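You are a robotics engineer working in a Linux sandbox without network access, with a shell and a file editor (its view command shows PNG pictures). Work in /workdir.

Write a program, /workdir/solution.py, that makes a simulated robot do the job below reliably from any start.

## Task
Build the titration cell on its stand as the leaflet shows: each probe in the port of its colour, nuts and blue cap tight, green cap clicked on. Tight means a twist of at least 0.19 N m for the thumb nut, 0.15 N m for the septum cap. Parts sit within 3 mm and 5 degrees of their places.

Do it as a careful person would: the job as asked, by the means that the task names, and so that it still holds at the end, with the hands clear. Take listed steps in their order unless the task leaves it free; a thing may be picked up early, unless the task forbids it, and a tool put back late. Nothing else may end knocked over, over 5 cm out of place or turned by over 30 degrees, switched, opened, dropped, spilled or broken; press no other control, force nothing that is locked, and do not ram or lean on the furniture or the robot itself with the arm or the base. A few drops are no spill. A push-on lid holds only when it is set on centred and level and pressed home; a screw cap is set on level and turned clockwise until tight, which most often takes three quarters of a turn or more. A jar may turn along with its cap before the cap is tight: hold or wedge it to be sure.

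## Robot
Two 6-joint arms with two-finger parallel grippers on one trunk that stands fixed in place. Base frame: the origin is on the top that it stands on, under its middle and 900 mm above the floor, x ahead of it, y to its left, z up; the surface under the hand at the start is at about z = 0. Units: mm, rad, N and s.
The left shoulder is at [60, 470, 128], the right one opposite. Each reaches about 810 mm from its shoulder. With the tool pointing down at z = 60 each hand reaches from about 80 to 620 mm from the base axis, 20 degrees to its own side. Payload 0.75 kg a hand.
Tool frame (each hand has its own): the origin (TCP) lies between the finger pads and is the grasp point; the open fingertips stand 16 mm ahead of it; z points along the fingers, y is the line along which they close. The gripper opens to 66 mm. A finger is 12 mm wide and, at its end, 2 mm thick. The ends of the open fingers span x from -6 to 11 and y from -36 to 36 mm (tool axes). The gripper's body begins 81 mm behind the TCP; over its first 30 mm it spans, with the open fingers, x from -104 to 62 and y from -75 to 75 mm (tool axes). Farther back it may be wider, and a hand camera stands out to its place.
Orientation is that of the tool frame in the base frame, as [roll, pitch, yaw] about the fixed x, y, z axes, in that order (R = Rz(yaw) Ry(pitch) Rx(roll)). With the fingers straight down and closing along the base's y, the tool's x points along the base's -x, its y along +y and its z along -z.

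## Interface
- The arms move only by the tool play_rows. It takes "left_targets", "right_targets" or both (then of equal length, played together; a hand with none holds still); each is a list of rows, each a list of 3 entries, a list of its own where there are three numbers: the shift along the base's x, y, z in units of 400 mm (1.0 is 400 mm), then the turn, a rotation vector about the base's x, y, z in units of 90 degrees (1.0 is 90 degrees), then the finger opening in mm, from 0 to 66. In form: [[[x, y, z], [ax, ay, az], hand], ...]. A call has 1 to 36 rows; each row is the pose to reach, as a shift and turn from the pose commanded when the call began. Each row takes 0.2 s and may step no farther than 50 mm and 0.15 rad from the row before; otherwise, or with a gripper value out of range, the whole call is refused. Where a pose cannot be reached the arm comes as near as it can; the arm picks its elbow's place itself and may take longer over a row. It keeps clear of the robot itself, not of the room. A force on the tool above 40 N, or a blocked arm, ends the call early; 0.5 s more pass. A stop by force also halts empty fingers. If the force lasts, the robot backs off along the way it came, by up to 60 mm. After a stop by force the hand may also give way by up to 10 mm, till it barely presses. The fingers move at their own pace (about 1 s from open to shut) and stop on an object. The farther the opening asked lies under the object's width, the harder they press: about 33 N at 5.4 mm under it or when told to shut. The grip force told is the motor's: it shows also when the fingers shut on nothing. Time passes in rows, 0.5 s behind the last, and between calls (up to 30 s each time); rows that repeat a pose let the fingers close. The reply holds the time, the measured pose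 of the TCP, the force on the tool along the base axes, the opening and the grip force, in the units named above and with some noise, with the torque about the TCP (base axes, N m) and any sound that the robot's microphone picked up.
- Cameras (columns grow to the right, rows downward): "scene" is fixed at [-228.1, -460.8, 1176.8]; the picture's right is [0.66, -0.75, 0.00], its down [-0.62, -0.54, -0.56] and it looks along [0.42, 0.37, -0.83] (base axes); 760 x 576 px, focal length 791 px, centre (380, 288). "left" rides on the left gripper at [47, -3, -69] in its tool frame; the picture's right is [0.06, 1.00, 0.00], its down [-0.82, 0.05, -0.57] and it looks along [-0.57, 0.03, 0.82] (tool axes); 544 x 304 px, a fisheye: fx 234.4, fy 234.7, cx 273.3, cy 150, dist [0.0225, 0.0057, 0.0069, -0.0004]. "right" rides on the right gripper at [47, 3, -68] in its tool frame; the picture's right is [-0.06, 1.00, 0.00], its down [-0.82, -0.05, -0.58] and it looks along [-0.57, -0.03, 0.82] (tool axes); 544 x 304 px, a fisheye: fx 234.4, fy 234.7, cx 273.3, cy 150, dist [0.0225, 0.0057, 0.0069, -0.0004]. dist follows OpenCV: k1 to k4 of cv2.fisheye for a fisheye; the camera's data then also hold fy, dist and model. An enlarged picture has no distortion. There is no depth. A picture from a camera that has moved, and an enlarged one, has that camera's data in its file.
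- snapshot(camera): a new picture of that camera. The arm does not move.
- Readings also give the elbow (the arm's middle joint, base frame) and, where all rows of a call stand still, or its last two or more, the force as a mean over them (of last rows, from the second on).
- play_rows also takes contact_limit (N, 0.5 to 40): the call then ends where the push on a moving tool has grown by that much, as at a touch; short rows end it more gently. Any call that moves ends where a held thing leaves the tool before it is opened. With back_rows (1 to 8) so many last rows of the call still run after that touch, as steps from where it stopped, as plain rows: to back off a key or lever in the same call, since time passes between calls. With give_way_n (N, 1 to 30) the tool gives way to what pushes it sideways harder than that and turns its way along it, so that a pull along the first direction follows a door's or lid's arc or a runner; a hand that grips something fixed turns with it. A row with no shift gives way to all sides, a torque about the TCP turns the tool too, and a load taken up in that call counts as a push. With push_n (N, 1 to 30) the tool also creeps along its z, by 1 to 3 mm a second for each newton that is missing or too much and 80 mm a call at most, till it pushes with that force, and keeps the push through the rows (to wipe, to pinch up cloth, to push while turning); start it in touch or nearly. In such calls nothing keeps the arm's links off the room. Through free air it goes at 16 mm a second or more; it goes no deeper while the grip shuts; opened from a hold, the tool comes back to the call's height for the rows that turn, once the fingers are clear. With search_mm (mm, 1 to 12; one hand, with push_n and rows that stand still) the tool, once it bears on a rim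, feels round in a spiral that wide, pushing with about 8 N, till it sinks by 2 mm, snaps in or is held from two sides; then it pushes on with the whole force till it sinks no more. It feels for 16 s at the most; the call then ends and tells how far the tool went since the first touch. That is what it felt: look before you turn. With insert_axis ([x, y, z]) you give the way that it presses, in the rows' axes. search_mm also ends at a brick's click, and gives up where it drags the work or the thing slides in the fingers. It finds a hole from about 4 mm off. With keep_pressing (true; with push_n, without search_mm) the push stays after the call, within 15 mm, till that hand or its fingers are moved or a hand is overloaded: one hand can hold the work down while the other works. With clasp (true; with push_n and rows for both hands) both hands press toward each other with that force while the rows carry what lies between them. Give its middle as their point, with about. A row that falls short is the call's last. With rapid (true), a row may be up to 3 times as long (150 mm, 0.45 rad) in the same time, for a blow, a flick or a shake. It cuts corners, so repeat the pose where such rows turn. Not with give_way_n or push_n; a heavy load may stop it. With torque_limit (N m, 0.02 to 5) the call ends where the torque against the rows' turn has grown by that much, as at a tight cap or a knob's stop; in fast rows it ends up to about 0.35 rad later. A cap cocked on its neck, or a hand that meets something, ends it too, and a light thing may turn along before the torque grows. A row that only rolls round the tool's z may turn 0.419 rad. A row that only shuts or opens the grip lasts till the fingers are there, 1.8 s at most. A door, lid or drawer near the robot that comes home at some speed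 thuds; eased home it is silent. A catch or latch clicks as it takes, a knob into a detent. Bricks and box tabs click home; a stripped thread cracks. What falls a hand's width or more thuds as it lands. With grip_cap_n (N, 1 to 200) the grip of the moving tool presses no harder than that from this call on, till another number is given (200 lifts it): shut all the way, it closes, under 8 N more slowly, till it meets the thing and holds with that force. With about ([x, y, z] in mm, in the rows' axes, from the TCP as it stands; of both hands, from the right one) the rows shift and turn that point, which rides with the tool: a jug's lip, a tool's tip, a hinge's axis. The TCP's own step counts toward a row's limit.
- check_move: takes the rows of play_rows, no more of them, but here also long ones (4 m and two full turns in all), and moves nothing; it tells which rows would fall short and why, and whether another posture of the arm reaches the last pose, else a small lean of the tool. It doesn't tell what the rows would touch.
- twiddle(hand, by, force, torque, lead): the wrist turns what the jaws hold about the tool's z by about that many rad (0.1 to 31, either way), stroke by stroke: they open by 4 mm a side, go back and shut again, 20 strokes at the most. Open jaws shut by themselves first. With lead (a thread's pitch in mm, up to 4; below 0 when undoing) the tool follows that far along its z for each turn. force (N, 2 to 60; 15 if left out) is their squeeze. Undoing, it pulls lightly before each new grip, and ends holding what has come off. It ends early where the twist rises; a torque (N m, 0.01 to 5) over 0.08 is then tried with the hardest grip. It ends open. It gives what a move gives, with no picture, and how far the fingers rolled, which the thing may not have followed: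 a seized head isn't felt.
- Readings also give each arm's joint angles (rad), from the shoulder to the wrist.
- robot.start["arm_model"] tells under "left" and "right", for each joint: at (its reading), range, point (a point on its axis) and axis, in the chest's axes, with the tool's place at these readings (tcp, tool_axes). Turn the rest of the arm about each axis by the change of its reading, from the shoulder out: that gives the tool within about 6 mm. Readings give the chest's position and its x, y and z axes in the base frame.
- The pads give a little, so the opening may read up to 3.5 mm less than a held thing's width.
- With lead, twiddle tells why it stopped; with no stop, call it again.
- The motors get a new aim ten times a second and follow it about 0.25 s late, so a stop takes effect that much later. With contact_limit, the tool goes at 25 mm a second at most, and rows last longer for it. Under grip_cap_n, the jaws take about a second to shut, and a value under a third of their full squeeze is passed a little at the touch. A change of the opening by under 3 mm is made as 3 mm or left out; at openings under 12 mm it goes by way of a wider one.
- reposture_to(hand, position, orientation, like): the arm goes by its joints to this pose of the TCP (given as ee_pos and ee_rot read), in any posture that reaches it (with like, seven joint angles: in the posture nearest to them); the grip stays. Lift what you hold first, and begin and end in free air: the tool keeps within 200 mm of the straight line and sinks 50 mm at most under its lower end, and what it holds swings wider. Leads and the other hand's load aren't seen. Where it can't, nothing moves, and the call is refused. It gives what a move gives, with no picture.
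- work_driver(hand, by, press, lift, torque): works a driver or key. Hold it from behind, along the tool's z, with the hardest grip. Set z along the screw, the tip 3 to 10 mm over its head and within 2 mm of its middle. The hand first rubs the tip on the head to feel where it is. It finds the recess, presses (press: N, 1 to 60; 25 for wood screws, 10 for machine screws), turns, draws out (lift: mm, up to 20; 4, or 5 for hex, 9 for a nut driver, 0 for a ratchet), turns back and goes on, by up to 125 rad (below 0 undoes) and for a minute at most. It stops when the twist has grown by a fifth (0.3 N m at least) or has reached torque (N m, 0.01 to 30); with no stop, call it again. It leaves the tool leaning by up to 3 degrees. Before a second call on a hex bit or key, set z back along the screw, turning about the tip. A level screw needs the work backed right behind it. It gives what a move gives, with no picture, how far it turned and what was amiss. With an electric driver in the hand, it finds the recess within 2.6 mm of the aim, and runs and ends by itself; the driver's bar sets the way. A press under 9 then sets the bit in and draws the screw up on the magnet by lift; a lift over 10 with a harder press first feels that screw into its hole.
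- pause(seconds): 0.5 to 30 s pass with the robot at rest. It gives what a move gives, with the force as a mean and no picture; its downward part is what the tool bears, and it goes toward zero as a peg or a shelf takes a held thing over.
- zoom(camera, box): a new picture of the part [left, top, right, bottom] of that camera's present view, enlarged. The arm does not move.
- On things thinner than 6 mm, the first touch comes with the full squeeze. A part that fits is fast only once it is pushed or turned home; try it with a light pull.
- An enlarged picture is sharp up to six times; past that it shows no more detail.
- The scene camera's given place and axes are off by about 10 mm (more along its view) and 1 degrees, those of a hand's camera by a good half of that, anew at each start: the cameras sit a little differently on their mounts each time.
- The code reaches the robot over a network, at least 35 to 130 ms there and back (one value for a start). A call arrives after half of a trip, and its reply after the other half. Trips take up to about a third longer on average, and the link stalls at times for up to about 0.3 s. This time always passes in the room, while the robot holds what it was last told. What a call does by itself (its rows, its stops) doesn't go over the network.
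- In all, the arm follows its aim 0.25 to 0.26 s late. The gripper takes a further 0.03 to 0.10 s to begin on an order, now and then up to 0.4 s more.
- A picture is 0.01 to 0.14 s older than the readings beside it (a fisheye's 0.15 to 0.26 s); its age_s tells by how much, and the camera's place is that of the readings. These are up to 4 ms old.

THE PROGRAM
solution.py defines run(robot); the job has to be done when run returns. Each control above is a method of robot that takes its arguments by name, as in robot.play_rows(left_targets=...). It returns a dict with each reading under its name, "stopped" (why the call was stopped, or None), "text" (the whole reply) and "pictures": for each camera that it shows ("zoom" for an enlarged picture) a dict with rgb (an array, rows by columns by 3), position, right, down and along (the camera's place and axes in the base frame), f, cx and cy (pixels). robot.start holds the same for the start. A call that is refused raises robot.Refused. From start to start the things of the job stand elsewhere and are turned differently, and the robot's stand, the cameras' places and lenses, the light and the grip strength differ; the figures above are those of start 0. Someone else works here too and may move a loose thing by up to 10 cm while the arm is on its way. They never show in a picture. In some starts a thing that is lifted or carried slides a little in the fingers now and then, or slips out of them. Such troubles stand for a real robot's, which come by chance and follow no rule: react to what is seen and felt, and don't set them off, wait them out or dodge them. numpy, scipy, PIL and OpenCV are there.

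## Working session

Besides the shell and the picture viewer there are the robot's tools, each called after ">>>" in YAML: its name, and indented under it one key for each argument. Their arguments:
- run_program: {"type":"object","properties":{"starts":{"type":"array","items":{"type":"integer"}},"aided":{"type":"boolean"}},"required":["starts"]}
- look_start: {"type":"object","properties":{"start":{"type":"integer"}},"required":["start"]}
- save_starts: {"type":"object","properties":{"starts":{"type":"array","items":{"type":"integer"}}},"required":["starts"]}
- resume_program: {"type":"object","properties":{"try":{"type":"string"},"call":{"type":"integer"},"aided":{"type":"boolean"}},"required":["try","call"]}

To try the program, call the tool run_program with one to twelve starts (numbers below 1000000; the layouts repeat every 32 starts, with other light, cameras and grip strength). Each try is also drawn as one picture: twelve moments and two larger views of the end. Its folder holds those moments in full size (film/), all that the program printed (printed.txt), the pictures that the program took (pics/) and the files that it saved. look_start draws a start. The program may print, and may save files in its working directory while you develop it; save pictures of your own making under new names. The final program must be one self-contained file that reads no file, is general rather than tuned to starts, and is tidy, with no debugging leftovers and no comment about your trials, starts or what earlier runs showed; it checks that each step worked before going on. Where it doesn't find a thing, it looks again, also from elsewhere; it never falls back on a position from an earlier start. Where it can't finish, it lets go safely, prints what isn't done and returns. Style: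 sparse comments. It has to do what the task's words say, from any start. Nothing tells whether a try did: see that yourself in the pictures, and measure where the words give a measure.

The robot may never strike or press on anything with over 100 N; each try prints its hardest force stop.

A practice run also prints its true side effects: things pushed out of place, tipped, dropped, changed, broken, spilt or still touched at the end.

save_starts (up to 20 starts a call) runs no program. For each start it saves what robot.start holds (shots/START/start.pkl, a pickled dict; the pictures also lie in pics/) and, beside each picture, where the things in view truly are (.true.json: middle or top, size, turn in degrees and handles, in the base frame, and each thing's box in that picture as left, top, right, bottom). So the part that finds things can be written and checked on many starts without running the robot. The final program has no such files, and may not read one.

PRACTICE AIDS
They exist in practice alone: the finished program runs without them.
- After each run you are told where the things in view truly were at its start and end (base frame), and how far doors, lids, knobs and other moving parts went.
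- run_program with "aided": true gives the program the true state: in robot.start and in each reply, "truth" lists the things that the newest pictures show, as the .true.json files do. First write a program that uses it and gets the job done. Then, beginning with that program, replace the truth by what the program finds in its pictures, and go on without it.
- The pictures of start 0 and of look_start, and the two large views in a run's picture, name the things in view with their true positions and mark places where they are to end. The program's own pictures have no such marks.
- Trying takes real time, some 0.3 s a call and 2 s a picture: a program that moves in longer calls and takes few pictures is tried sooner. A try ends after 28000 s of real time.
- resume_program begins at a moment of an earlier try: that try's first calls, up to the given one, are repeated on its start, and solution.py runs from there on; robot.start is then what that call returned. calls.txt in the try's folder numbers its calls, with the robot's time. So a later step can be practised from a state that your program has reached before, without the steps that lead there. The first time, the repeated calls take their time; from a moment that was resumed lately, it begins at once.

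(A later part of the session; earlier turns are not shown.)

```bash
cd /workdir; cat src/40_arm*; cat dev/log.py; cat dev/sm.sh dev/lg.sh
```

```text
# ---------------------------------------------------------------- moving an arm

class Stopped(Trouble):
    """The robot ended a move early."""


def along(start, miss, share):
    return pose(start[:3, 3] + miss[3:] * share, miss[:3] * share) @ rot(log(start)[:3])


class Arm:
    """Moves a limb. Its joints are soft and stick, so each is led by its slack in the way it goes."""
    SLACK = np.array([2.2, 3, 7, 1.7, 3.2, 1.6]) / 1000
    SLACK_PER_LOAD = np.array([0, 1.35, 0, 0, 0, 0]) / 1000
    SAG = np.array([0, -2.8, -2, 0, -5, 0]) / 1000
    STIFFNESS = np.array([43, 300, 250, 10, 40, 10])

    def __init__(self, robot, limb):
        self.robot, self.limb, self.side = robot, limb, limb.side
        self.opening, self.held, self.held_width, self.exit = 66.0, None, 0.0, None
        self.take(robot.start)
        self.rebase()

    def take(self, reply):
        side = self.side
        turn = Rotation.from_euler("xyz", reply[side + "_ee_rot"]).as_rotvec()
        q = np.array(reply[side + "_joint angles"])[[0, 1, 3, 4, 5, 6]] * SIGNS[side]
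        self.limb.read(follow(side, q, pose(reply[side + "_ee_pos"], turn)))
        self.limb.age()
        self.limb.width, self.reply = reply[side + "_width"], reply

    def lead(self, q, way=0.0):
        load = gravity_load(chain(self.side, q))
        return q + self.SAG * load + way * (self.SLACK + self.SLACK_PER_LOAD * abs(load))

    def rebase(self):
        """Guesses the commanded pose, from which rows count; the next moves correct the guess."""
        self.aim, self.doubt = chain(self.side, self.lead(self.limb.q))[-1], 20.0

    def play(self, aims, **limits):
        """Commands joint angles, one set per row, or more rows where the steps are too long.
        Returns whether all rows were within reach."""
        poses = [self.aim]
        for T in (chain(self.side, q)[-1] for q in aims):
            start, miss = poses[-1], pose_miss(poses[-1], T)
            count = int(max(norm(miss[:3]) / .125, norm(miss[3:]) / 48)) + 1
            poses += [along(start, miss, (k + 1) / count) for k in range(count)]
        reached = True
        while len(poses) > 1:
            steps = (pose_miss(self.aim, T) for T in poses[1:37])
            steps = list(takewhile(lambda step: norm(step[:3]) < 1.8, steps))
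            poses = poses[len(steps):]
            reached &= self.send(steps, **limits)
            if self.reply["stopped"]:
                raise Stopped(self.reply["stopped"])
        return reached

    def send(self, steps, **limits):
        """Plays turns and shifts from the commanded pose. Returns whether they ran to their end."""
        rows = [[(step[3:] / 400).tolist(), (step[:3] / (np.pi / 2)).tolist(), float(self.opening)] for step in steps]
        self.take(self.robot.play_rows(**{self.side + "_targets": rows}, **limits))
        self.aim = along(self.aim, steps[-1], 1)
        ended = self.reply["stopped"] or "out of reach" in self.reply["text"] or "push_n" in limits
        if ended:
            self.rebase()
        if self.held and "snap" in self.reply.get("heard", ""):
            self.held.snapped = True
        if self.held and (self.limb.width < .5 * self.held_width or "left the tool" in self.reply["text"]):
            thing, self.held, thing.known = self.held, None, False
            thing.attach(GROUND)
            raise Trouble(f"the {thing.kind} has slipped out of the fingers")
        return not ended

    def move(self, path, push=0.0, touch=False, **limits):
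        """Goes through true joint angles, one set per row, and then presses down with push newtons."""
        start = anchor = self.limb.q
        aims, zone = [], .0012
        for q in map(self.limb.as_read, path):
            anchor = np.clip(anchor, q - zone, q + zone)
            aims.append(self.lead(q, (q - anchor) / zone))
        if push:
            frames = chain(self.side, q)
            strain = -push / 1000 * joint_twists(frames, frames[-1, :3, 3])[5] / self.STIFFNESS
            aims += [aims[-1] + strain * share for share in np.linspace(0, 1, int(push / 4) + 2)[1:]]
        reached = self.play(aims + aims[-1:] * (3 if abs(q - start)[3] > .02 else 1), **limits)
        if reached and not (push or touch):
            self.doubt += .06 + min(joint_travel(start, q) / 400, 1)
            gain = self.doubt / (self.doubt + 1)
            late = np.where(abs(q - anchor) > .9 * zone, q - self.limb.q, 0).clip(-.08, .08)
            miss = pose_miss(chain(self.side, q)[-1], chain(self.side, q - late)[-1])
            self.aim, self.doubt = along(self.aim, miss, gain), gain

    def go(self, *waypoints):
        """Moves by the joints, easing off at each waypoint."""
        path = [self.limb.angles]
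        for q in waypoints:
            shares = np.linspace(0, np.pi, int(joint_travel(path[-1], q) / 32) + 3)[1:]
            path += list(path[-1] + np.outer((1 - np.cos(shares)) / 2, q - path[-1]))
        self.move(path[1:])
        if joint_travel(self.limb.angles, path[-1]) > 70:
            raise Stopped("the arm fell short")

    def steer(self, part, *goals, any_yaw=True, step=10.0, **more):
        """Brings part, a pose in the tool frame, to each goal in a straight line."""
        part, path = self.limb.tool.local @ part, [self.limb.angles]
        for goal in goals:
            start = chain(self.side, path[-1])[-1] @ part
            miss = pose_miss(start, goal)
            if any_yaw:
                miss[:3] = swing(start[:3, 2], goal[:3, 2])
            count = int(max(norm(miss[3:]) / step, norm(miss[:3]) / .05)) + 2
            for share in np.sin(np.arange(1, count + 1) / count * np.pi / 2):
                path.append(follow(self.side, path[-1], along(start, miss, share), part, any_yaw))
        self.move(path[1:], **more)

    def shift(self, by, **more):
        self.steer(np.eye(4), pose(by) @ self.limb.tool.T, any_yaw=False, **more)

    def withdraw(self):
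        """Leaves a narrow place in the direction, and as far as the point, noted on the way in."""
        if self.exit:
            way, point = self.exit
            self.shift(way * max(way @ (point - self.limb.tool.T[:3, 3]), 0), step=14)
            self.exit = None

    def set_opening(self, opening):
        self.opening = opening
        self.send(np.zeros((1, 6)))

    def pinch(self, hold):
        """Shuts the fingers and tells whether they hold something of the right width; else they open again."""
        self.set_opening(0)
        if max(hold.width - 4.5, 1) < self.limb.width < hold.width + 2.5:
            return True
        self.set_opening(hold.opening)
        return False

    def relax(self):
        self.play([self.lead(self.limb.q)] * 2)

    def press(self, start, newtons):
        """Presses straight down from the joint angles start."""
        with suppress(Stopped):
            self.move([follow(self.side, start, pose(-EZ) @ chain(self.side, start)[-1])], push=newtons)

    def feel_for_hole(self, newtons):
        self.send(np.zeros((2, 6)), push_n=newtons, search_mm=5, insert_axis=[0, 0, -1])

    def roll(self, by, pace, sink=0.0, **limits):
        """Lowers the hand by sink and turns the wrist."""
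        shares = np.linspace(0 if sink else 1 / (int(abs(by) / pace) + 1), 1, int(abs(by) / pace) + 1 + (sink > 0))
        return self.send([np.r_[self.aim[:3, 2] * by * share, 0, 0, -sink] for share in shares], **limits)

    def screw(self, hold, thread, angle, easy):
        """Turns what stands between the open fingers clockwise, stroke by stroke, by angle or till it is tight.
        Over the angle easy it is sure to run freely. Returns how far it went and whether it is tight."""
        went, tight = 0.0, False
        while went < angle - .2 and not tight:
            self.roll(max(-2.7, min(self.limb.q[5], 2.6 - (angle - went))) - self.limb.q[5], .4)
            if not self.pinch(hold):
                raise Trouble("the fingers found nothing to turn")
            start, end = self.limb.q[5], min(2.6, self.limb.q[5] + angle - went)
            while self.limb.q[5] < end - .15 and not tight:
                free = min(easy - went + start, end) - self.limb.q[5]
                by, pace = (free, .38) if free > .8 else (min(end - self.limb.q[5], 2.7), .08)
                if not self.roll(by, pace, by * thread.pitch / (2 * np.pi), torque_limit=.15):
                    tight = self.tighten(thread.torque)
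            went += self.limb.q[5] - start
            self.set_opening(hold.width + 9)
        return went, tight

    def tighten(self, torque):
        """Turns on in small steps while the twist is building up. Returns whether it has reached torque,
        or stays near it where the pads slide."""
        twists = []
        while self.limb.q[5] < 2.85 and len(twists) < 30:
            self.roll(.1 if twists[1:] and twists[-1] < torque - .07 else .05, .03)
            twists.append(self.reply[self.side + "_moment"][2])
            if any(len(twists) >= count and np.mean(twists[-count:]) > share * torque
                   for count, share in ((1, 1.3), (3, 1), (8, .82))):
                return True
            if len(twists) > 2 and max(twists[-2:]) < .09:
                break
        return False
# ---- development logging
import os, pickle, time, re, traceback
np.set_printoptions(suppress=True, precision=2, linewidth=200)
NAMES={'cell stirrer stand':'stand','centring ring':'centring ring','glass titration cell':'glass','stirring cross':'cross','seal ring':'seal ring','cell head':'head','rubber septum':'septum','drying tube':'drying tube','platinum electrode':'electrode','dosing tip':'dosing tip','drain tube':'drain tube','thumb nut':'nut','septum cap':'blue cap','vent cap':'green cap','probe holder':'rack'}
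class D: n=0; truth=[]; f=None; job=None; stop_after=None; resume=None; pic=0; rgb=None; ms=[]; t0=time.time(); calls=[]; focus=None; brief=[]
def note(*a):
    if D.f is None: D.f=open('log.txt','w')
    print('%3d'%D.n,*[('%.2f'%x if isinstance(x,float) else x) for x in a],file=D.f,flush=True)
def tru(th):
    c=[u for u in D.truth if NAMES[u['name']]==th.kind]
    if not c: return ''
    u=min(c,key=lambda u:norm(np.array(u['centre'])-th.middle))
    return 'true %s tilt%d z%s est-true %s'%(np.array(u['centre']),u['tilt'],u['foot_top_z'],(th.middle-u['centre']).round(1))
class Proxy:
    def __init__(s,r): s.r=r; s.start=r.start; s.Refused=r.Refused; D.truth=r.start.get('truth',[])
    def __getattr__(s,name):
        def f(**k):
            D.n+=1; rep=getattr(s.r,name)(**k)
            if rep.get('truth'):
                new=rep['truth']; names={u['name'] for u in new}; D.truth=new+[u for u in D.truth if u['name'] not in names]
            if name in('zoom','snapshot'):
                D.rgb=next(iter(rep['pictures'].values()))['rgb']; D.box=k.get('box')
            else:
                side=k.get('hand') or ('left' if 'left_targets' in k else 'right'); rows=k.get(side+'_targets',[])
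                extra=[l for l in rep['text'].split('\n') if not re.match(r'(t|left_.*|right_.*|chest.*|stopped):|\w+ joints allow',l)]
                note('   .',name[:4],side[0],len(rows),'t%.0f'%rep['t'],'p',np.array(rep[side+'_ee_pos']),'F',np.array(rep[side+'_ft_force']),'Mz',rep[side+'_moment'][2],'q%.2f'%rep[side+'_joint angles'][6],'w',rep[side+'_width'],rep[side+'_grasp_force'],rep['stopped'] or '',' | '.join(extra)[:400])
            D.calls.append((name,k,{a:b for a,b in rep.items() if a!='pictures'}))
            return rep
        return f
def wrap_(cls,name,before=None,after=None):
    old=getattr(cls,name)
    def new(self,*a,**k):
        if before: before(self,*a,**k)
        r=old(self,*a,**k)
        if after: after(self,r,*a,**k)
        return r
    setattr(cls,name,new)
def _tracked(W,ms):
    img=np.ascontiguousarray(D.rgb[...,::-1])
    for m in list(ms.values())+D.ms:
        if m.count<12 or not hasattr(m,'fits') or len(m.fits)!=len(m.points): continue
        for u,f in zip(m.picture.project(m.T,m.points,m.normals)[0],m.fits):
            if (abs(u)<5000).all(): cv2.circle(img,tuple(int(x) for x in np.round(u*16)),10,(0,255,0) if f>.5 else (255,0,255),-1,cv2.LINE_AA,4)
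    os.makedirs('ov',exist_ok=True); cv2.putText(img,str(D.n),(3,14),0,.5,(0,0,255),2); cv2.imwrite('ov/%03d.jpg'%D.n,img)
    note('   #',W.source[0],'f%d'%W.picture.f,*['fing%d/%d'%(m.score*100,m.surprise) for m in D.ms],*['%s%d/%d%s'%(t.kind[:4],m.score*100,m.surprise,'' if m.seen else '!(%d)'%(m.shown*100)) for t,m in ms.items() if m.count>=12]); D.ms=[]
    th=D.focus
    if th is not None and th.known:
        s=tru(th)
        if isinstance(th.parent,Frame) and not isinstance(th.parent,Thing) and D.grip is not None: s+=' inhand %s'%(log(D.grip@th.local)*[57,57,57,1,1,1]).round(1)
        note('     ',th.kind,s, '| stand',tru(W['stand'])[-18:])
wrap_(World,'track_all',after=_tracked)
wrap_(World,'see_fingers',after=lambda W,m:D.ms.append(m))
wrap_(World,'discover',after=lambda W,r,th,*a,**k: r and note('found',th.kind,th.middle,tru(th)))
def _pick(J,arm,th,plan): D.focus,D.grip=th,plan.grip; note('PICK',th.kind,arm.side,'slope %d%s'%(plan.slope,'*'*(plan.hold.care<1)),th.middle.round())
wrap_(Hands,'approach',before=_pick)
wrap_(Hands,'place',before=lambda J,arm,seat,hold:note('PLACE',arm.held.kind,seat.T[:3,3]))
wrap_(Hands,'turn',before=lambda J,th,thread,*a:note('TURN',th.kind,*a))
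wrap_(Lookout,'find',before=lambda J,th:note('FIND',th.kind))
def _fit(J,seat):
    J.seat=seat
    note('STEP',seat.kind,'real %.0f cpu %.0f'%(time.time()-D.t0,time.process_time()))
    _save(J)
    if D.stop_after is not None and len(J.todo)<=D.stop_after: raise Trouble('dev stop')
def _save(J):
    pickle.dump(D.calls,open('calls.pkl','wb'))
    keep=J.robot,J.lenses,J.world.picture; J.robot=J.world.picture=None; J.lenses={k:{a:v[a] for a in('f','cx','cy')} for k,v in J.lenses.items()}
    for a in J.arms.values(): a.robot=None
    for t in J.world.things: t.shape=None
    import sys,io
    class P(pickle.Pickler):
        def persistent_id(s,o):
            if o is GROUND: return 'GROUND'
            if isinstance(o,type) and globals().get(o.__name__) is o: return o.__name__
    with open('ck_%03d.pkl'%D.n,'wb') as f: P(f).dump(J)
    for t in J.world.things: t.shape=SHAPES[t.kind]
    J.robot,J.lenses,J.world.picture=keep
    for a in J.arms.values(): a.robot=J.robot
wrap_(Job,'fit',before=_fit)
_oldfit=Job.fit
def _skipfit(J,seat):
    try: return _oldfit(J,seat)
    except Trouble as t:
        note('SKIPPED',seat.kind,t)
        if not getattr(D,'skip',0) or any(a.held for a in J.arms.values()) or 'dev stop' in str(t) or seat.thread: raise
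Job.fit=_skipfit
def load_job(path,robot):
    class U(pickle.Unpickler):
        def persistent_load(s,i): return globals()[i]
    J=U(open(path,'rb')).load(); J.robot=robot; J.world.source=None
    for a in J.arms.values(): a.robot=robot
    for t in J.world.things: t.shape=SHAPES[t.kind]
    J.seats=seats(J.world); J.todo=[next(n for n in J.seats if n.kind==s.kind and norm(n.local[:2,3]-s.local[:2,3])<1) for s in J.todo]
    return J
_run=run
def run(robot):
    robot=Proxy(robot)
    try:
        if D.resume:
            D.n=int(D.resume.split('_')[-1][:-4]); J=load_job(D.resume,robot)
            try: J.work()
            except Trouble as t: print('Stopped:',t)
            print('left',[s.kind for s in J.finish()])
        else: _run(robot)
    except Exception: note(traceback.format_exc()); print(traceback.format_exc()[-600:])
    print('calls',D.n,'cpu %.0f real %.0f'%(time.process_time(),time.time()-D.t0),*D.brief)
    pickle.dump(D.calls,open('calls.pkl','wb'))
#!/bin/bash
# usage: sm.sh RUN...   short summary
for r in "$@"; do echo "== $r: $(tr '\n' ' ' < /workdir/runs/$r/printed.txt | cut -c1-300)"; grep -E 'DRAG|trouble|SKIP|FIND|entered|seated|ended|turned|heard|PICK|Error' /workdir/runs/$r/log.txt | python3 -c "
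import sys,re
out=[];last=''
for l in sys.stdin:
    l=re.sub(r'\s+',' ',l).strip(); n,l=l.split(' ',1)
    if l==last: continue
    last=l
    if l.startswith('PICK'): m=re.match(r'PICK (.*) (l|r)\w+ slope (\S+)',l); out.append('\n %s %s %s%s'%(n,m[1],m[2],m[3]))
    elif l.startswith('entered'): out.append('e%.0f'%float(l.split()[1]))
    elif l.startswith('seated'): out.append('s%.1f'%float(l.split()[1]))
    elif l.startswith('ended'):
        f=re.findall(r'\((\w)\w+, (\w)\w+\)',l); v=[float(x) for x in l[l.rindex('[')+1:-1].split()]
        out.append('<%s t%.1f a%.1f z%.1f>'%(''.join('+' if a=='T' else '-' if b=='T' else '.' for a,b in f),(v[0]**2+v[1]**2)**.5,(v[3]**2+v[4]**2)**.5,v[5]))
    elif 'heard' in l: out.append('HEARD:'+l.split('heard: ')[1][:12])
    elif l.startswith('turned'): out.append('T'+l[7:13])
    else: out.append('[%s %s]'%(n,l[:90]))
print(' '.join(out).replace(' \n',';').replace('\n',';'))
"; done
#!/bin/bash
# usage: lg.sh RUN FROM TO [width]
awk -v a=$2 -v b=$3 '$1+0>=a && $1+0<=b && $1 ~ /^[0-9]+$/' /workdir/runs/$1/log.txt | sed -e 's/left joints allow.*//; s/right joints allow.*//; s/  */ /g; s/\[ /[/g; s/ \]/]/g' | cut -c1-${4:-210}
```

```bash
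cd /workdir; cat src/45_plan*
```

```text
# ---------------------------------------------------------------- planning

Stance = namedtuple("Stance", "cost index above")
Plan = namedtuple("Plan", "cost side hold slope grip")
Drag = namedtuple("Drag", "cost rod shift swept blocking")
Thread = namedtuple("Thread", "pitch turns torque")
TILTS = 0, 12, 24, 33, 40, 45
STEEP = TILTS + (52, 58, 64)


@dataclass(frozen=True)
class Hold:
    """How a part is pinched: its width there, the height of the fingertips and their offsets from its axis,
    the hand's angles to choose from (degrees), and the share of the usual margins that is kept."""
    width: float
    tips: float
    wall: float = 0.0
    back: float = 0.0
    pad: float = 2.0
    spare: float = 22.0
    release: float = 8.0
    lift: float = 70.0
    step: int = 15
    tilts: tuple = TILTS
    leans: tuple = (0,)
    skews: tuple = (0,)
    care: float = 1.0

    @property
    def opening(self):
        return self.width + self.spare

    def grips(self, tilt=0, lean=0, skew=0, wall=1):
        """Poses of the tool in the part's frame, all round the part."""
        tilt, lean = tilt * DEG, lean * DEG
        height = self.tips + 8 * np.cos(tilt) + (9.5 - self.pad) * np.sin(tilt) + abs(lean) * self.width / 2
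        slope = rot(EZ * skew * DEG) @ rot(EX * lean) @ rot(-EY * tilt) @ DOWN @ pose((-self.pad, 0, 8 - TIP))
        return [rot(EZ * yaw * DEG) @ pose((-self.back, wall * self.wall, height)) @ slope
                for yaw in range(0, 360, self.step)]

    def ways(self):
        """How far the hand slopes, with its grips, the most upright first."""
        ways = product(self.tilts, self.leans, self.skews, (1, -1) if self.wall else (1,))
        return sorted(((way[0] + 2 * abs(way[1]) + abs(way[2]) / 2, self.grips(*way)) for way in ways),
                      key=lambda way: way[0])

    def finer(self):
        return replace(self, tilts=tuple(range(self.tilts[0], self.tilts[-1] + 1, 4)), spare=min(self.spare, 12),
                       step=self.step if self.back else 10, care=.4)

    def cramped(self, shape):
        """For a part that only has to be got out of a corner."""
        return replace(self.finer(), tilts=tuple(range(0, 55, 6)), lift=45, skews=(0, -18, 18) if self.back else (0,),
                       leans=(0, -8, 8, -16, 16) if shape.width < 45 else (0,))


HOLDS = {
    "centring ring": Hold(8.2, 7.5, wall=34.7, spare=16),
    "glass": Hold(3, 58, wall=45.7, spare=18, lift=60),
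    "cross": Hold(10, 3, back=16, pad=3.5, spare=14, step=90),
    "seal ring": Hold(11, 3, wall=44.5, spare=16),
    "head": Hold(21, PLATE + 2.5),
    "nut": Hold(26.4, 3.5, pad=0, spare=18),
    "septum": Hold(19.4, 7),
    "blue cap": Hold(31.3, 4, pad=0, spare=18),
    "drain tube": Hold(14, 88, spare=12, lift=82, tilts=STEEP),
    "dosing tip": Hold(14, 88, spare=12, lift=82, tilts=STEEP),
    "electrode": Hold(16, 88, spare=12, lift=82, tilts=STEEP),
    "drying tube": Hold(24.2, 50, spare=12, lift=50, tilts=STEEP),
    "green cap": Hold(24.8, 3, spare=18),
}
# The fingers reach the bottom of the glass only nearly shut, and with the hand turned to pass between the rods.
INTO_GLASS = Hold(10, 3, back=-14, pad=3.5, spare=12, release=4, lift=120, step=90, tilts=(6,))
TURNING_LIFT = 36.0
ROD = Hold(6, 54, spare=26, lift=60, tilts=STEEP)
# The stand, pulled by a rod, turns like a trailer whose hitch has a length between these.
HITCHES = 110, 400


def with_margin(points, reach=0.0):
    """Adds to each point the room it needs, which grows with its distance from the fingertips."""
    return np.c_[points, .05 * np.minimum(norm(points, axis=1) + reach, 300)]


@cache
def hand_points(opening):
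    fingers = finger_shapes(0).surface(6)
    fingers = fingers[fingers[:, 2] < TIP - 5]
    return [with_margin(fingers + np.sign(fingers[:, 1:2]) * EY * opening / 2), with_margin(HAND.surface(11))]


def supposed(thing, moved):
    if moved.get(thing) is not None:
        return moved[thing]
    return supposed(thing.parent, moved) @ thing.local if isinstance(thing.parent, Thing) else thing.T


def backed(T, by, slant):
    """A tool pose drawn back: straight up, or along the fingers."""
    return T @ pose(-EZ * by) if slant else pose(EZ * by) @ T


class Room:
    """What an arm has to keep clear of, with some things moved or (None) taken away."""
    FOREARM_POINTS = with_margin(FOREARM.surface(22), 300)

    def __init__(self, world, side, moved={}, more=()):
        bodies = [*world.fixtures(), *more]
        bodies += [(t.shape, supposed(t, moved)) for t in world.things if t.known and moved.get(t, 0) is not None]
        self.side, self.limb = side, world.limbs[side]
        self.solids = [(solid, inv(T)) for shape, T in bodies for solid in shape.solids]
        corners = [carry(T, solid.corners) for shape, T in bodies for solid in shape.solids]
        self.low, self.high = np.array([c.min(0) for c in corners]), np.array([c.max(0) for c in corners])

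    def gap(self, points, margins, most, floor=True):
        margins = np.broadcast_to(margins, len(points))
        least = min((points[:, 2] - margins).min(), most) if floor else most
        low, high = self.low - most - margins.max(), self.high + most + margins.max()
        for i in np.flatnonzero(((low < points.max(0)) & (high > points.min(0))).all(1)):
            near = ((points > low[i]) & (points < high[i])).all(1)
            if near.any():
                solid, back = self.solids[i]
                least = min(least, (solid.distance(carry(back, points[near])) - margins[near]).min())
        return least

    def arm_gap(self, q, opening, load=None, most=18.0, care=1.0):
        frames = chain(self.side, q)
        clouds = [(frames[-1], points) for points in hand_points(round(opening))]
        clouds += [(frames[2], self.FOREARM_POINTS)] + ([] if load is None else [(frames[-1], load)])
        return min(self.gap(carry(T, points[:, :3]), points[:, 3] * care, most) for T, points in clouds)

    def stance(self, tools, opening, column, care=1.0, slant=False):
        """The cost, index and upper joint angles of the best tool pose to come down to, or None."""
        options, best = [], None
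        for i, T in enumerate(tools):
            ends = (solve_joints(self.side, backed(T, height, slant)) for height in (column, 0))
            ends = list(takewhile(lambda q: self.limb.allows(q, SPARE * max(care, 0)), ends))
            if len(ends) == 2 and abs(ends[0] - ends[1]).max() < 1:
                options.append((12 * abs(ends[1][3]) + ends[1][5] ** 2 / 2 + 2 / ends[0][2] ** 2, i, ends))
        for cost, i, (high, low) in sorted(options, key=lambda option: option[:2]):
            if best and cost >= best.cost:
                break
            gap = 7.0
            for share in np.linspace(0, 1, int(column / 30) + 2):
                if gap > 1:
                    q = follow(self.side, low + (high - low) * share, backed(tools[i], column * share, slant))
                    gap = self.arm_gap(q, opening, most=gap, care=care)
            cost += (7 - gap) ** 2 / 2
            if gap > 1 and not (best and cost >= best.cost):
                best = Stance(cost, i, high)
        return best

    def some_stance(self, tools, opening, column, slant=False):
        """A stance for a move that was planned before, if need be with less margin than then."""
        for care in (1, .4, -.3):
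            stance = self.stance(tools, opening, column, care, slant)
            if stance:
                return stance
        raise Trouble("there is no room for the hand")

    def route(self, start, goal, opening, load=None):
        """Waypoints from start to goal, by way of raised postures where the straight way is not free."""
        nodes = [start, *raised(self.side, start), *raised(self.side, goal), goal]
        half, last = len(nodes) // 2, len(nodes) - 1
        ends = [self.arm_gap(q, opening, load) for q in (start, goal)]

        @cache
        def free(a, b, margin):
            length = joint_travel(nodes[a], nodes[b])
            shares = np.linspace(0, 1, int(length / min(22, 6 + margin)) + 2)[1:]
            for share in sorted(shares, key=lambda share: share * 7.3 % 1):
                q = nodes[a] + (nodes[b] - nodes[a]) * share
                needed = min(margin, *(gap - 2 + joint_travel(q, end) * margin / 160
                                       for gap, end in zip(ends, (start, goal))))
                if not self.limb.allows(q, -.01) or self.arm_gap(q, opening, load, needed + 1) < needed:
                    return False
            return True

        ways = [list(dict.fromkeys((0, a, b, last))) for a in range(half) for b in range(half, last + 1)]
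        ways.sort(key=lambda way: sum(joint_travel(nodes[a], nodes[b]) + 40 for a, b in zip(way, way[1:])))
        for margin, way in product((16, 8, 2), ways):
            if all(free(*leg, margin) for leg in sorted(zip(way, way[1:]), key=lambda leg: leg[0] < half <= leg[1])):
                return [nodes[i] for i in way[1:]]
        raise Trouble("there is no free way for the arm")


def raised(side, q):
    """Postures with the wrist higher and, as needed or by choice, nearer, or with the hand swung up."""
    x, y, z = chain(side, q)[4, :3, 3] - shoulder(side)
    for rise, share, swung in ((50, 1, 0), (110, 1, 0), (180, 1, 0), (270, 1, 0), (60, .75, 0), (180, .7, 0),
                               (300, .6, 0), (60, 1, .2), (150, 1, .3)):
        height = min(z + rise, 500)
        radius = np.clip(np.hypot(x, y) * share, 220, np.sqrt(592 ** 2 - height ** 2))
        change = posture(side, radius, 0, height + 128 - LINKS[5, 2])[1:3] - q[1:3]
        up = q + np.r_[0, change, 0, 0, 0]
        if abs(q[3]) < .6:
            up[4] = np.clip(q[4] - change.sum() - swung, .3, 2)
        yield up


class Seat:
    """Where a part of a kind is let go. It may first touch at mouth above that, comes down from column,
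    is pressed with push, and may stand high by slack while it is held."""

    def __init__(self, kind, parent, local, mouth=0.0, column=0.0, push=6.0, slack=4.0, thread=None):
        self.kind, self.parent, self.local, self.column = kind, parent, local, max(column, mouth + 28)
        self.mouth, self.push, self.slack, self.thread = mouth, push, slack, thread
        self.inside = mouth - min(mouth, 7) / 2
        self.in_glass = kind == "cross" and parent is not GROUND
        self.hold = INTO_GLASS if self.in_glass else HOLDS[kind]
        self.keyed = kind == "head" and parent is not GROUND

    @property
    def T(self):
        return self.parent.T @ self.local

    def options(self, grip):
        """The poses on its parent that a part in this grip may be given."""
        if self.in_glass:
            return [self.local @ rot(EZ * (np.arctan2(-y, -x) - yaw_of(grip))) for x, y in RODS]
        return [self.local @ rot(EZ * yaw * DEG) for yaw in range(0, 360, 360 if self.keyed else 15)]

    def offset(self, thing):
        """A part's tilt, its distance from the seat's axis and its height above the seat."""
        T = inv(self.T) @ thing.T
        return angle_between(T[:3, 2], EZ), norm(T[:2, 3]), T[2, 3]

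    def guides(self, thing):
        tilt, aside, height = self.offset(thing)
        return tilt < 10 * DEG and aside < 4 and height < self.inside

    def has(self, thing):
        if not thing.fitted or self.thread:
            return thing.fitted and self.guides(thing)
        if self.kind == "green cap":
            return thing.snapped
        tilt, aside, height = self.offset(thing)
        return tilt < 4.5 * DEG and aside < 2.5 and height + tilt * thing.shape.width / 4 < 2.8


def seats(world):
    """The parts' seats, in the leaflet's order."""
    stand, head = world["stand"], world["head"]

    def on(kind, parent, z, at=(0, 0), **more):
        return Seat(kind, parent, pose((*at, z)), **more)

    return [on("centring ring", stand, DECK + 1, mouth=6, column=130),
            on("glass", stand, DECK + 1, mouth=17, column=130),
            on("cross", stand, DECK + 5, column=120, push=0),
            on("seal ring", stand, HEAD_HEIGHT - 13, mouth=8, column=55),
            on("head", stand, HEAD_HEIGHT - 1, mouth=29, push=8),
            *[on("nut", stand, ROD_TOP - 8, rod, mouth=8, slack=5, thread=Thread(1, 6, .3)) for rod in RODS],
            on("septum", head, 25.5, mouth=7, push=16),
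            on("blue cap", head, 27, mouth=13, slack=8, thread=Thread(3, 2, .26)),
            *[on(kind, head, PLATE - depth, PORTS[kind], mouth=depth, push=8) for kind, depth in
              (("drain tube", 66), ("dosing tip", 66), ("electrode", 66), ("drying tube", 13))],
            on("green cap", world["drying tube"], 71, mouth=9, push=24)]


def room_for(world, side, thing, parent, moved={}):
    """The room without a part that is taken from parent or set on it. See INTO_GLASS for the cross."""
    gone = [thing] + [world["glass"], parent] * (thing.kind == "cross" and parent is not GROUND)
    return Room(world, side, {**moved, **dict.fromkeys(gone)})


def plan_picks(world, thing, start, hold, keyed=False, moved={}):
    """Yields ways to take a thing at start, the most upright first; if keyed, one for each turn about it."""
    rooms = {side: Room(world, side, {**moved, thing: None}) for side in SIDES if reach(side, start[:3, 3]) < 830}
    for (slope, grips), side in product(hold.ways(), rooms):
        for choice in [[grip] for grip in grips] if keyed else [grips]:
            stance = rooms[side].stance([start @ grip for grip in choice], hold.opening, hold.lift, hold.care)
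            if stance:
                yield Plan(slope + stance.cost, side, hold, slope, choice[stance.index])


def plan_place(world, thing, picks, seat, failed=(), moved={}):
    """The best of the picks with which the thing can be set on the seat, or None."""
    rooms, best = {side: room_for(world, side, thing, seat.parent, moved) for side in SIDES}, None
    for plan in picks:
        if best and plan.slope >= best.cost:
            break
        failures = sum((other.side, other.slope, other.hold) == (plan.side, plan.slope, plan.hold) for other in failed)
        stance = failures < 3 and rooms[plan.side].stance(
            [seat.parent.T @ local @ plan.grip for local in seat.options(plan.grip)],
            plan.hold.width + plan.hold.release, seat.column, plan.hold.care if seat.parent is not GROUND else 1)
        if stance and not (best and best.cost <= plan.cost + stance.cost + 14 * failures):
            best = plan._replace(cost=plan.cost + stance.cost + 14 * failures)
    return best


def plan_transfer(world, thing, start, seat, hold, failed=(), moved={}):
    """The best plan by which one arm takes the thing from start to its seat, or None."""
    return plan_place(world, thing, plan_picks(world, thing, start, hold, seat.keyed, moved), seat, failed, moved)


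def plan_turn(world, thing):
    """The arm that can spin its upright hand round a nut or a cap."""
    hold, plans = HOLDS[thing.kind], []
    grips = hold.grips()
    for care, (side, limb) in product((1, .3), world.limbs.items()):
        room = Room(world, side, {thing: None})
        stance = room.stance([thing.T @ grip for grip in grips], hold.opening, TURNING_LIFT, care)
        if stance:
            q = solve_joints(side, thing.T @ grips[stance.index])
            if all(room.arm_gap(np.r_[q[:5], roll], hold.opening, care=care) > 0 for roll in np.linspace(-2.7, 2.7, 12)):
                cost = stance.cost + joint_travel(limb.angles, q) / 100 - 100 * care
                plans.append(Plan(cost, side, replace(hold, lift=TURNING_LIFT), 0, grips[stance.index]))
    if not plans:
        raise Trouble(f"no arm has room to turn the {thing.kind}")
    return min(plans, key=lambda plan: plan.cost)


def plan_order(world, waiting):
    """The probes' seats in the order in which the probes are least in each other's way."""
    @cache
    def best(left):
        moved = {world[seat.kind]: seat.T for seat in waiting if seat not in left}
        orders = []
        for seat in left:
            thing = world[seat.kind]
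            plans = (plan_transfer(world, thing, thing.T, seat, hold, (), moved) for hold in (seat.hold, seat.hold.finer()))
            cost = next((plan.cost + 100 * k for k, plan in enumerate(plans) if plan), 999)
            rest = best(tuple(other for other in left if other is not seat))
            orders.append((cost ** 2 + rest[0], [seat] + rest[1]))
        return min(orders, key=lambda order: order[0], default=(0, []))

    return best(tuple(waiting))[1]


def free_spots(world, thing, avoid):
    """Places on the table or the mat where the thing has room, with how much."""
    spots = np.array([(x, y, 9.0) for x in range(20, 680, 16) for y in range(-640, 641, 16)])
    spots = spots[np.minimum(reach("left", spots), reach("right", spots)) < 600]
    bodies = world.fixtures() + [(t.shape, t.T) for t in world.things if t.known and t is not thing] + avoid
    gaps = np.min([solid.distance(carry(inv(T), spots + EZ * z)) for shape, T in bodies for solid in shape.solids
                   for z in (0, 55) if solid.high[2] > 5], axis=0) - thing.shape.width / 2
    for spot, gap in zip(spots[gaps > 15], gaps[gaps > 15]):
        height = world.ground_at(thing, spot)[0]
        if height != 2:
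            yield np.array([*spot[:2], height]), gap


def plan_relay(world, thing, goal, onward=lambda T: True, avoid=[], failed=()):
    """A stop on the table, from which the thing can go onward to the goal, and the plan to get there; or None."""
    def strain(place, gap):
        there = min(max(reach(side, place), reach(side, thing.middle), 570) for side in sides)
        further = min(max(reach(side, place), 520) + max(reach(side, goal), 480) for side in SIDES)
        return there + 2 * further - 2 * min(gap, 70) + .05 * norm(place - thing.middle)

    for hold in (HOLDS[thing.kind], HOLDS[thing.kind].cramped(thing.shape)):
        picks = sorted(plan_picks(world, thing, thing.T, hold), key=lambda plan: plan.cost)
        sides, tried = {plan.side for plan in picks}, []
        picks = sorted((plan for side in sides for plan in [p for p in picks if p.side == side][:8]),
                       key=lambda plan: plan.slope)
        for place, _ in sorted(free_spots(world, thing, avoid) if picks else [], key=lambda spot: strain(*spot)):
            if len(tried) < 70 and all(norm(place - other) > 30 for other in tried):
                tried.append(place)
                stop = Seat(thing.kind, GROUND, pose(place, EZ * yaw_of(thing.T)), column=hold.lift, push=0)
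                plan = plan_place(world, thing, picks, stop, failed)
                if plan and onward(stop.T):
                    return stop, plan


def plan_move(world, thing, seat, failed=()):
    """The seat itself or a stop on the way to it, and the plan to take the thing there."""
    for hold in (seat.hold, seat.hold.finer()):
        plan = plan_transfer(world, thing, thing.T, seat, hold, failed)
        move = (seat, plan) if plan else thing.kind not in SLOTS and plan_relay(
            world, thing, seat.T[:3, 3], lambda T: plan_transfer(world, thing, T, seat, hold), failed=failed)
        if move:
            return move
    raise Trouble(f"no arm can bring the {thing.kind} to its place")


def upright_room(world, place):
    """By how many mm the better arm can reach past a place with its hand upright above the cell."""
    rooms = []
    for side, limb in world.limbs.items():
        x, y, _ = place - shoulder(side)
        radius, waist = np.hypot(x, y), (np.arctan2(y, x) - limb.errors[0]) * SIDES[side]
        rooms.append(min(524 - radius, radius - 230, (waist - LOWEST[0] - SPARE[0]) * radius))
    return max(rooms)


def probe_lean(world, place, probes):
    """How far (degrees) a hand has to lean to bring the probes from their rack to a cell at that place."""
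    def lean(side, place, z):
        tilts = np.arange(0, 91, 2) * DEG
        x, y, _ = place - shoulder(side)
        fits = np.hypot(np.hypot(x, y) - 200 * np.sin(tilts), z - 128 + 200 * np.cos(tilts)) < 590
        beyond = max(0, LOWEST[0] + SPARE[0] - np.arctan2(y, x) * SIDES[side]) * np.hypot(x, y)
        return tilts[fits].min(initial=np.pi / 2) / DEG + beyond / 4

    return max(min(max(lean(side, probe.middle, 200), lean(side, place, 270)) for side in SIDES) for probe in probes)


def site_room(world, T):
    return min(upright_room(world, place) for place in carry(T, np.c_[RODS + [(0, 0)], np.zeros(4)]))


def trail(T, rod, shift, hitch, share=1.0):
    """The stand's pose when one rod has been pulled by shift; the rest swings in behind it, as a trailer does."""
    ahead = swing(T[:3, :3] @ rod * (1, 1, 0), shift)[2]
    turn = ahead - 2 * np.arctan(np.tan(ahead / 2) * np.exp(-norm(shift) * share / hitch))
    return pose(carry(T, rod) + shift * share, EZ * turn) @ rot(log(T)[:3]) @ pose(-rod)


def pulled(side, foot, shift):
    """The frame of a rod's foot after a pull, turned along with the arm."""
    before = (foot[:3, 3] - shoulder(side)) * (1, 1, 0)
    return pose(foot[:3, 3] + shift, swing(before, before + shift))


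def plan_pull(world, rod, shift, moved={}):
    """How to pull a rod by shift, or else by a part of it: that part and the plan, in the frame of the rod's foot."""
    stand = world["stand"]
    foot = pose(carry(stand.T, rod))
    for part in (shift * share for share in (1, .6, .35) if share == 1 or share * norm(shift) > 40):
        ends, plans = [trail(stand.T, rod, part, hitch) for hitch in HITCHES], []
        for side in SIDES:
            rooms = [Room(world, side, {**moved, stand: T}) for T in (stand.T, *ends)]
            end = pulled(side, foot, part)
            for tilt in ROD.tilts:
                grips = [grip for grip in ROD.grips(tilt) if world.limbs[side].allows(solve_joints(side, foot @ grip))
                         and all(room.stance([end @ grip], ROD.opening, ROD.lift, slant=True) for room in rooms[1:])]
                stance = rooms[0].stance([foot @ grip for grip in grips], ROD.opening, ROD.lift, slant=True)
                if stance:
                    plans.append(Plan(tilt + stance.cost, side, ROD, tilt, grips[stance.index]))
                    break
        if plans:
            return part, min(plans, key=lambda plan: plan.cost)


def plan_drag(world, probes, upright):
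    """Where to pull the stand so that the probes and, if upright, the threads can be reached.
    None if it may stay."""
    stand = world["stand"]

    def strain(T):
        room = site_room(world, T) if upright else 99
        return max(probe_lean(world, T[:3, 3], probes), 40) + 1.5 * max(0, 24 - room) + 500 * (room < 4)

    present = strain(stand.T)
    if site_room(world, stand.T) > 4 if upright else present <= 60:
        return None
    small = [t for t in world.things if t.known and t.parent is GROUND and t.kind in HOLDS]
    fixed = Room(world, "left", dict.fromkeys(small + world.group(stand)))
    outline = stand.shape.solids[0].surface(14)
    outline = outline[(outline[:, 2] < 5) & (abs(outline[:, :2]).max(1) > 70)] * (1, 1, 0)
    at_first, options = fixed.gap(carry(stand.T, outline), 0, 15, floor=False), []
    for at, x, y in product(RODS, range(-420, 201, 15), range(-300, 301, 15)):
        rod, shift = np.array([*at, 0]), np.array([x, y, 0.0])
        if norm(shift) > 25 and angle_between(stand.T[:3, :3] @ rod, shift) < 80 * DEG:
            cost = max(strain(trail(stand.T, rod, shift, hitch)) for hitch in HITCHES) + .04 * norm(shift)
            options.append((cost, rod, shift))
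    best = None
    for cost, rod, shift in sorted(options, key=lambda option: option[0]):
        if cost > min(present, 300, best.cost if best else 300):
            break
        shares = np.linspace(0, 1, int(norm(shift) / 20) + 2)[1:]
        swept = [(trail(stand.T, rod, shift, hitch, share), share) for share in shares[::-1] for hitch in HITCHES]
        if any(fixed.gap(carry(T, outline), 0, 15, floor=False) < min(12, at_first - 3 + share * norm(shift) / 15)
               for T, share in swept):
            continue
        swept = [T for T, _ in swept]
        blocking = [t for t in small if min(stand.shape.solids[0].distance(carry(inv(T) @ t.T, t.shape.corners)).min()
                                            - 14 * (k < 2) for k, T in enumerate(swept)) < 8]
        cost += 4 * len(blocking)
        if (not best or cost < best.cost) and plan_pull(world, rod, shift, dict.fromkeys(blocking)):
            best = Drag(cost, rod, shift, swept, blocking)
    if not best and upright:
        raise Trouble("the stand cannot be brought within reach")
    return best
```

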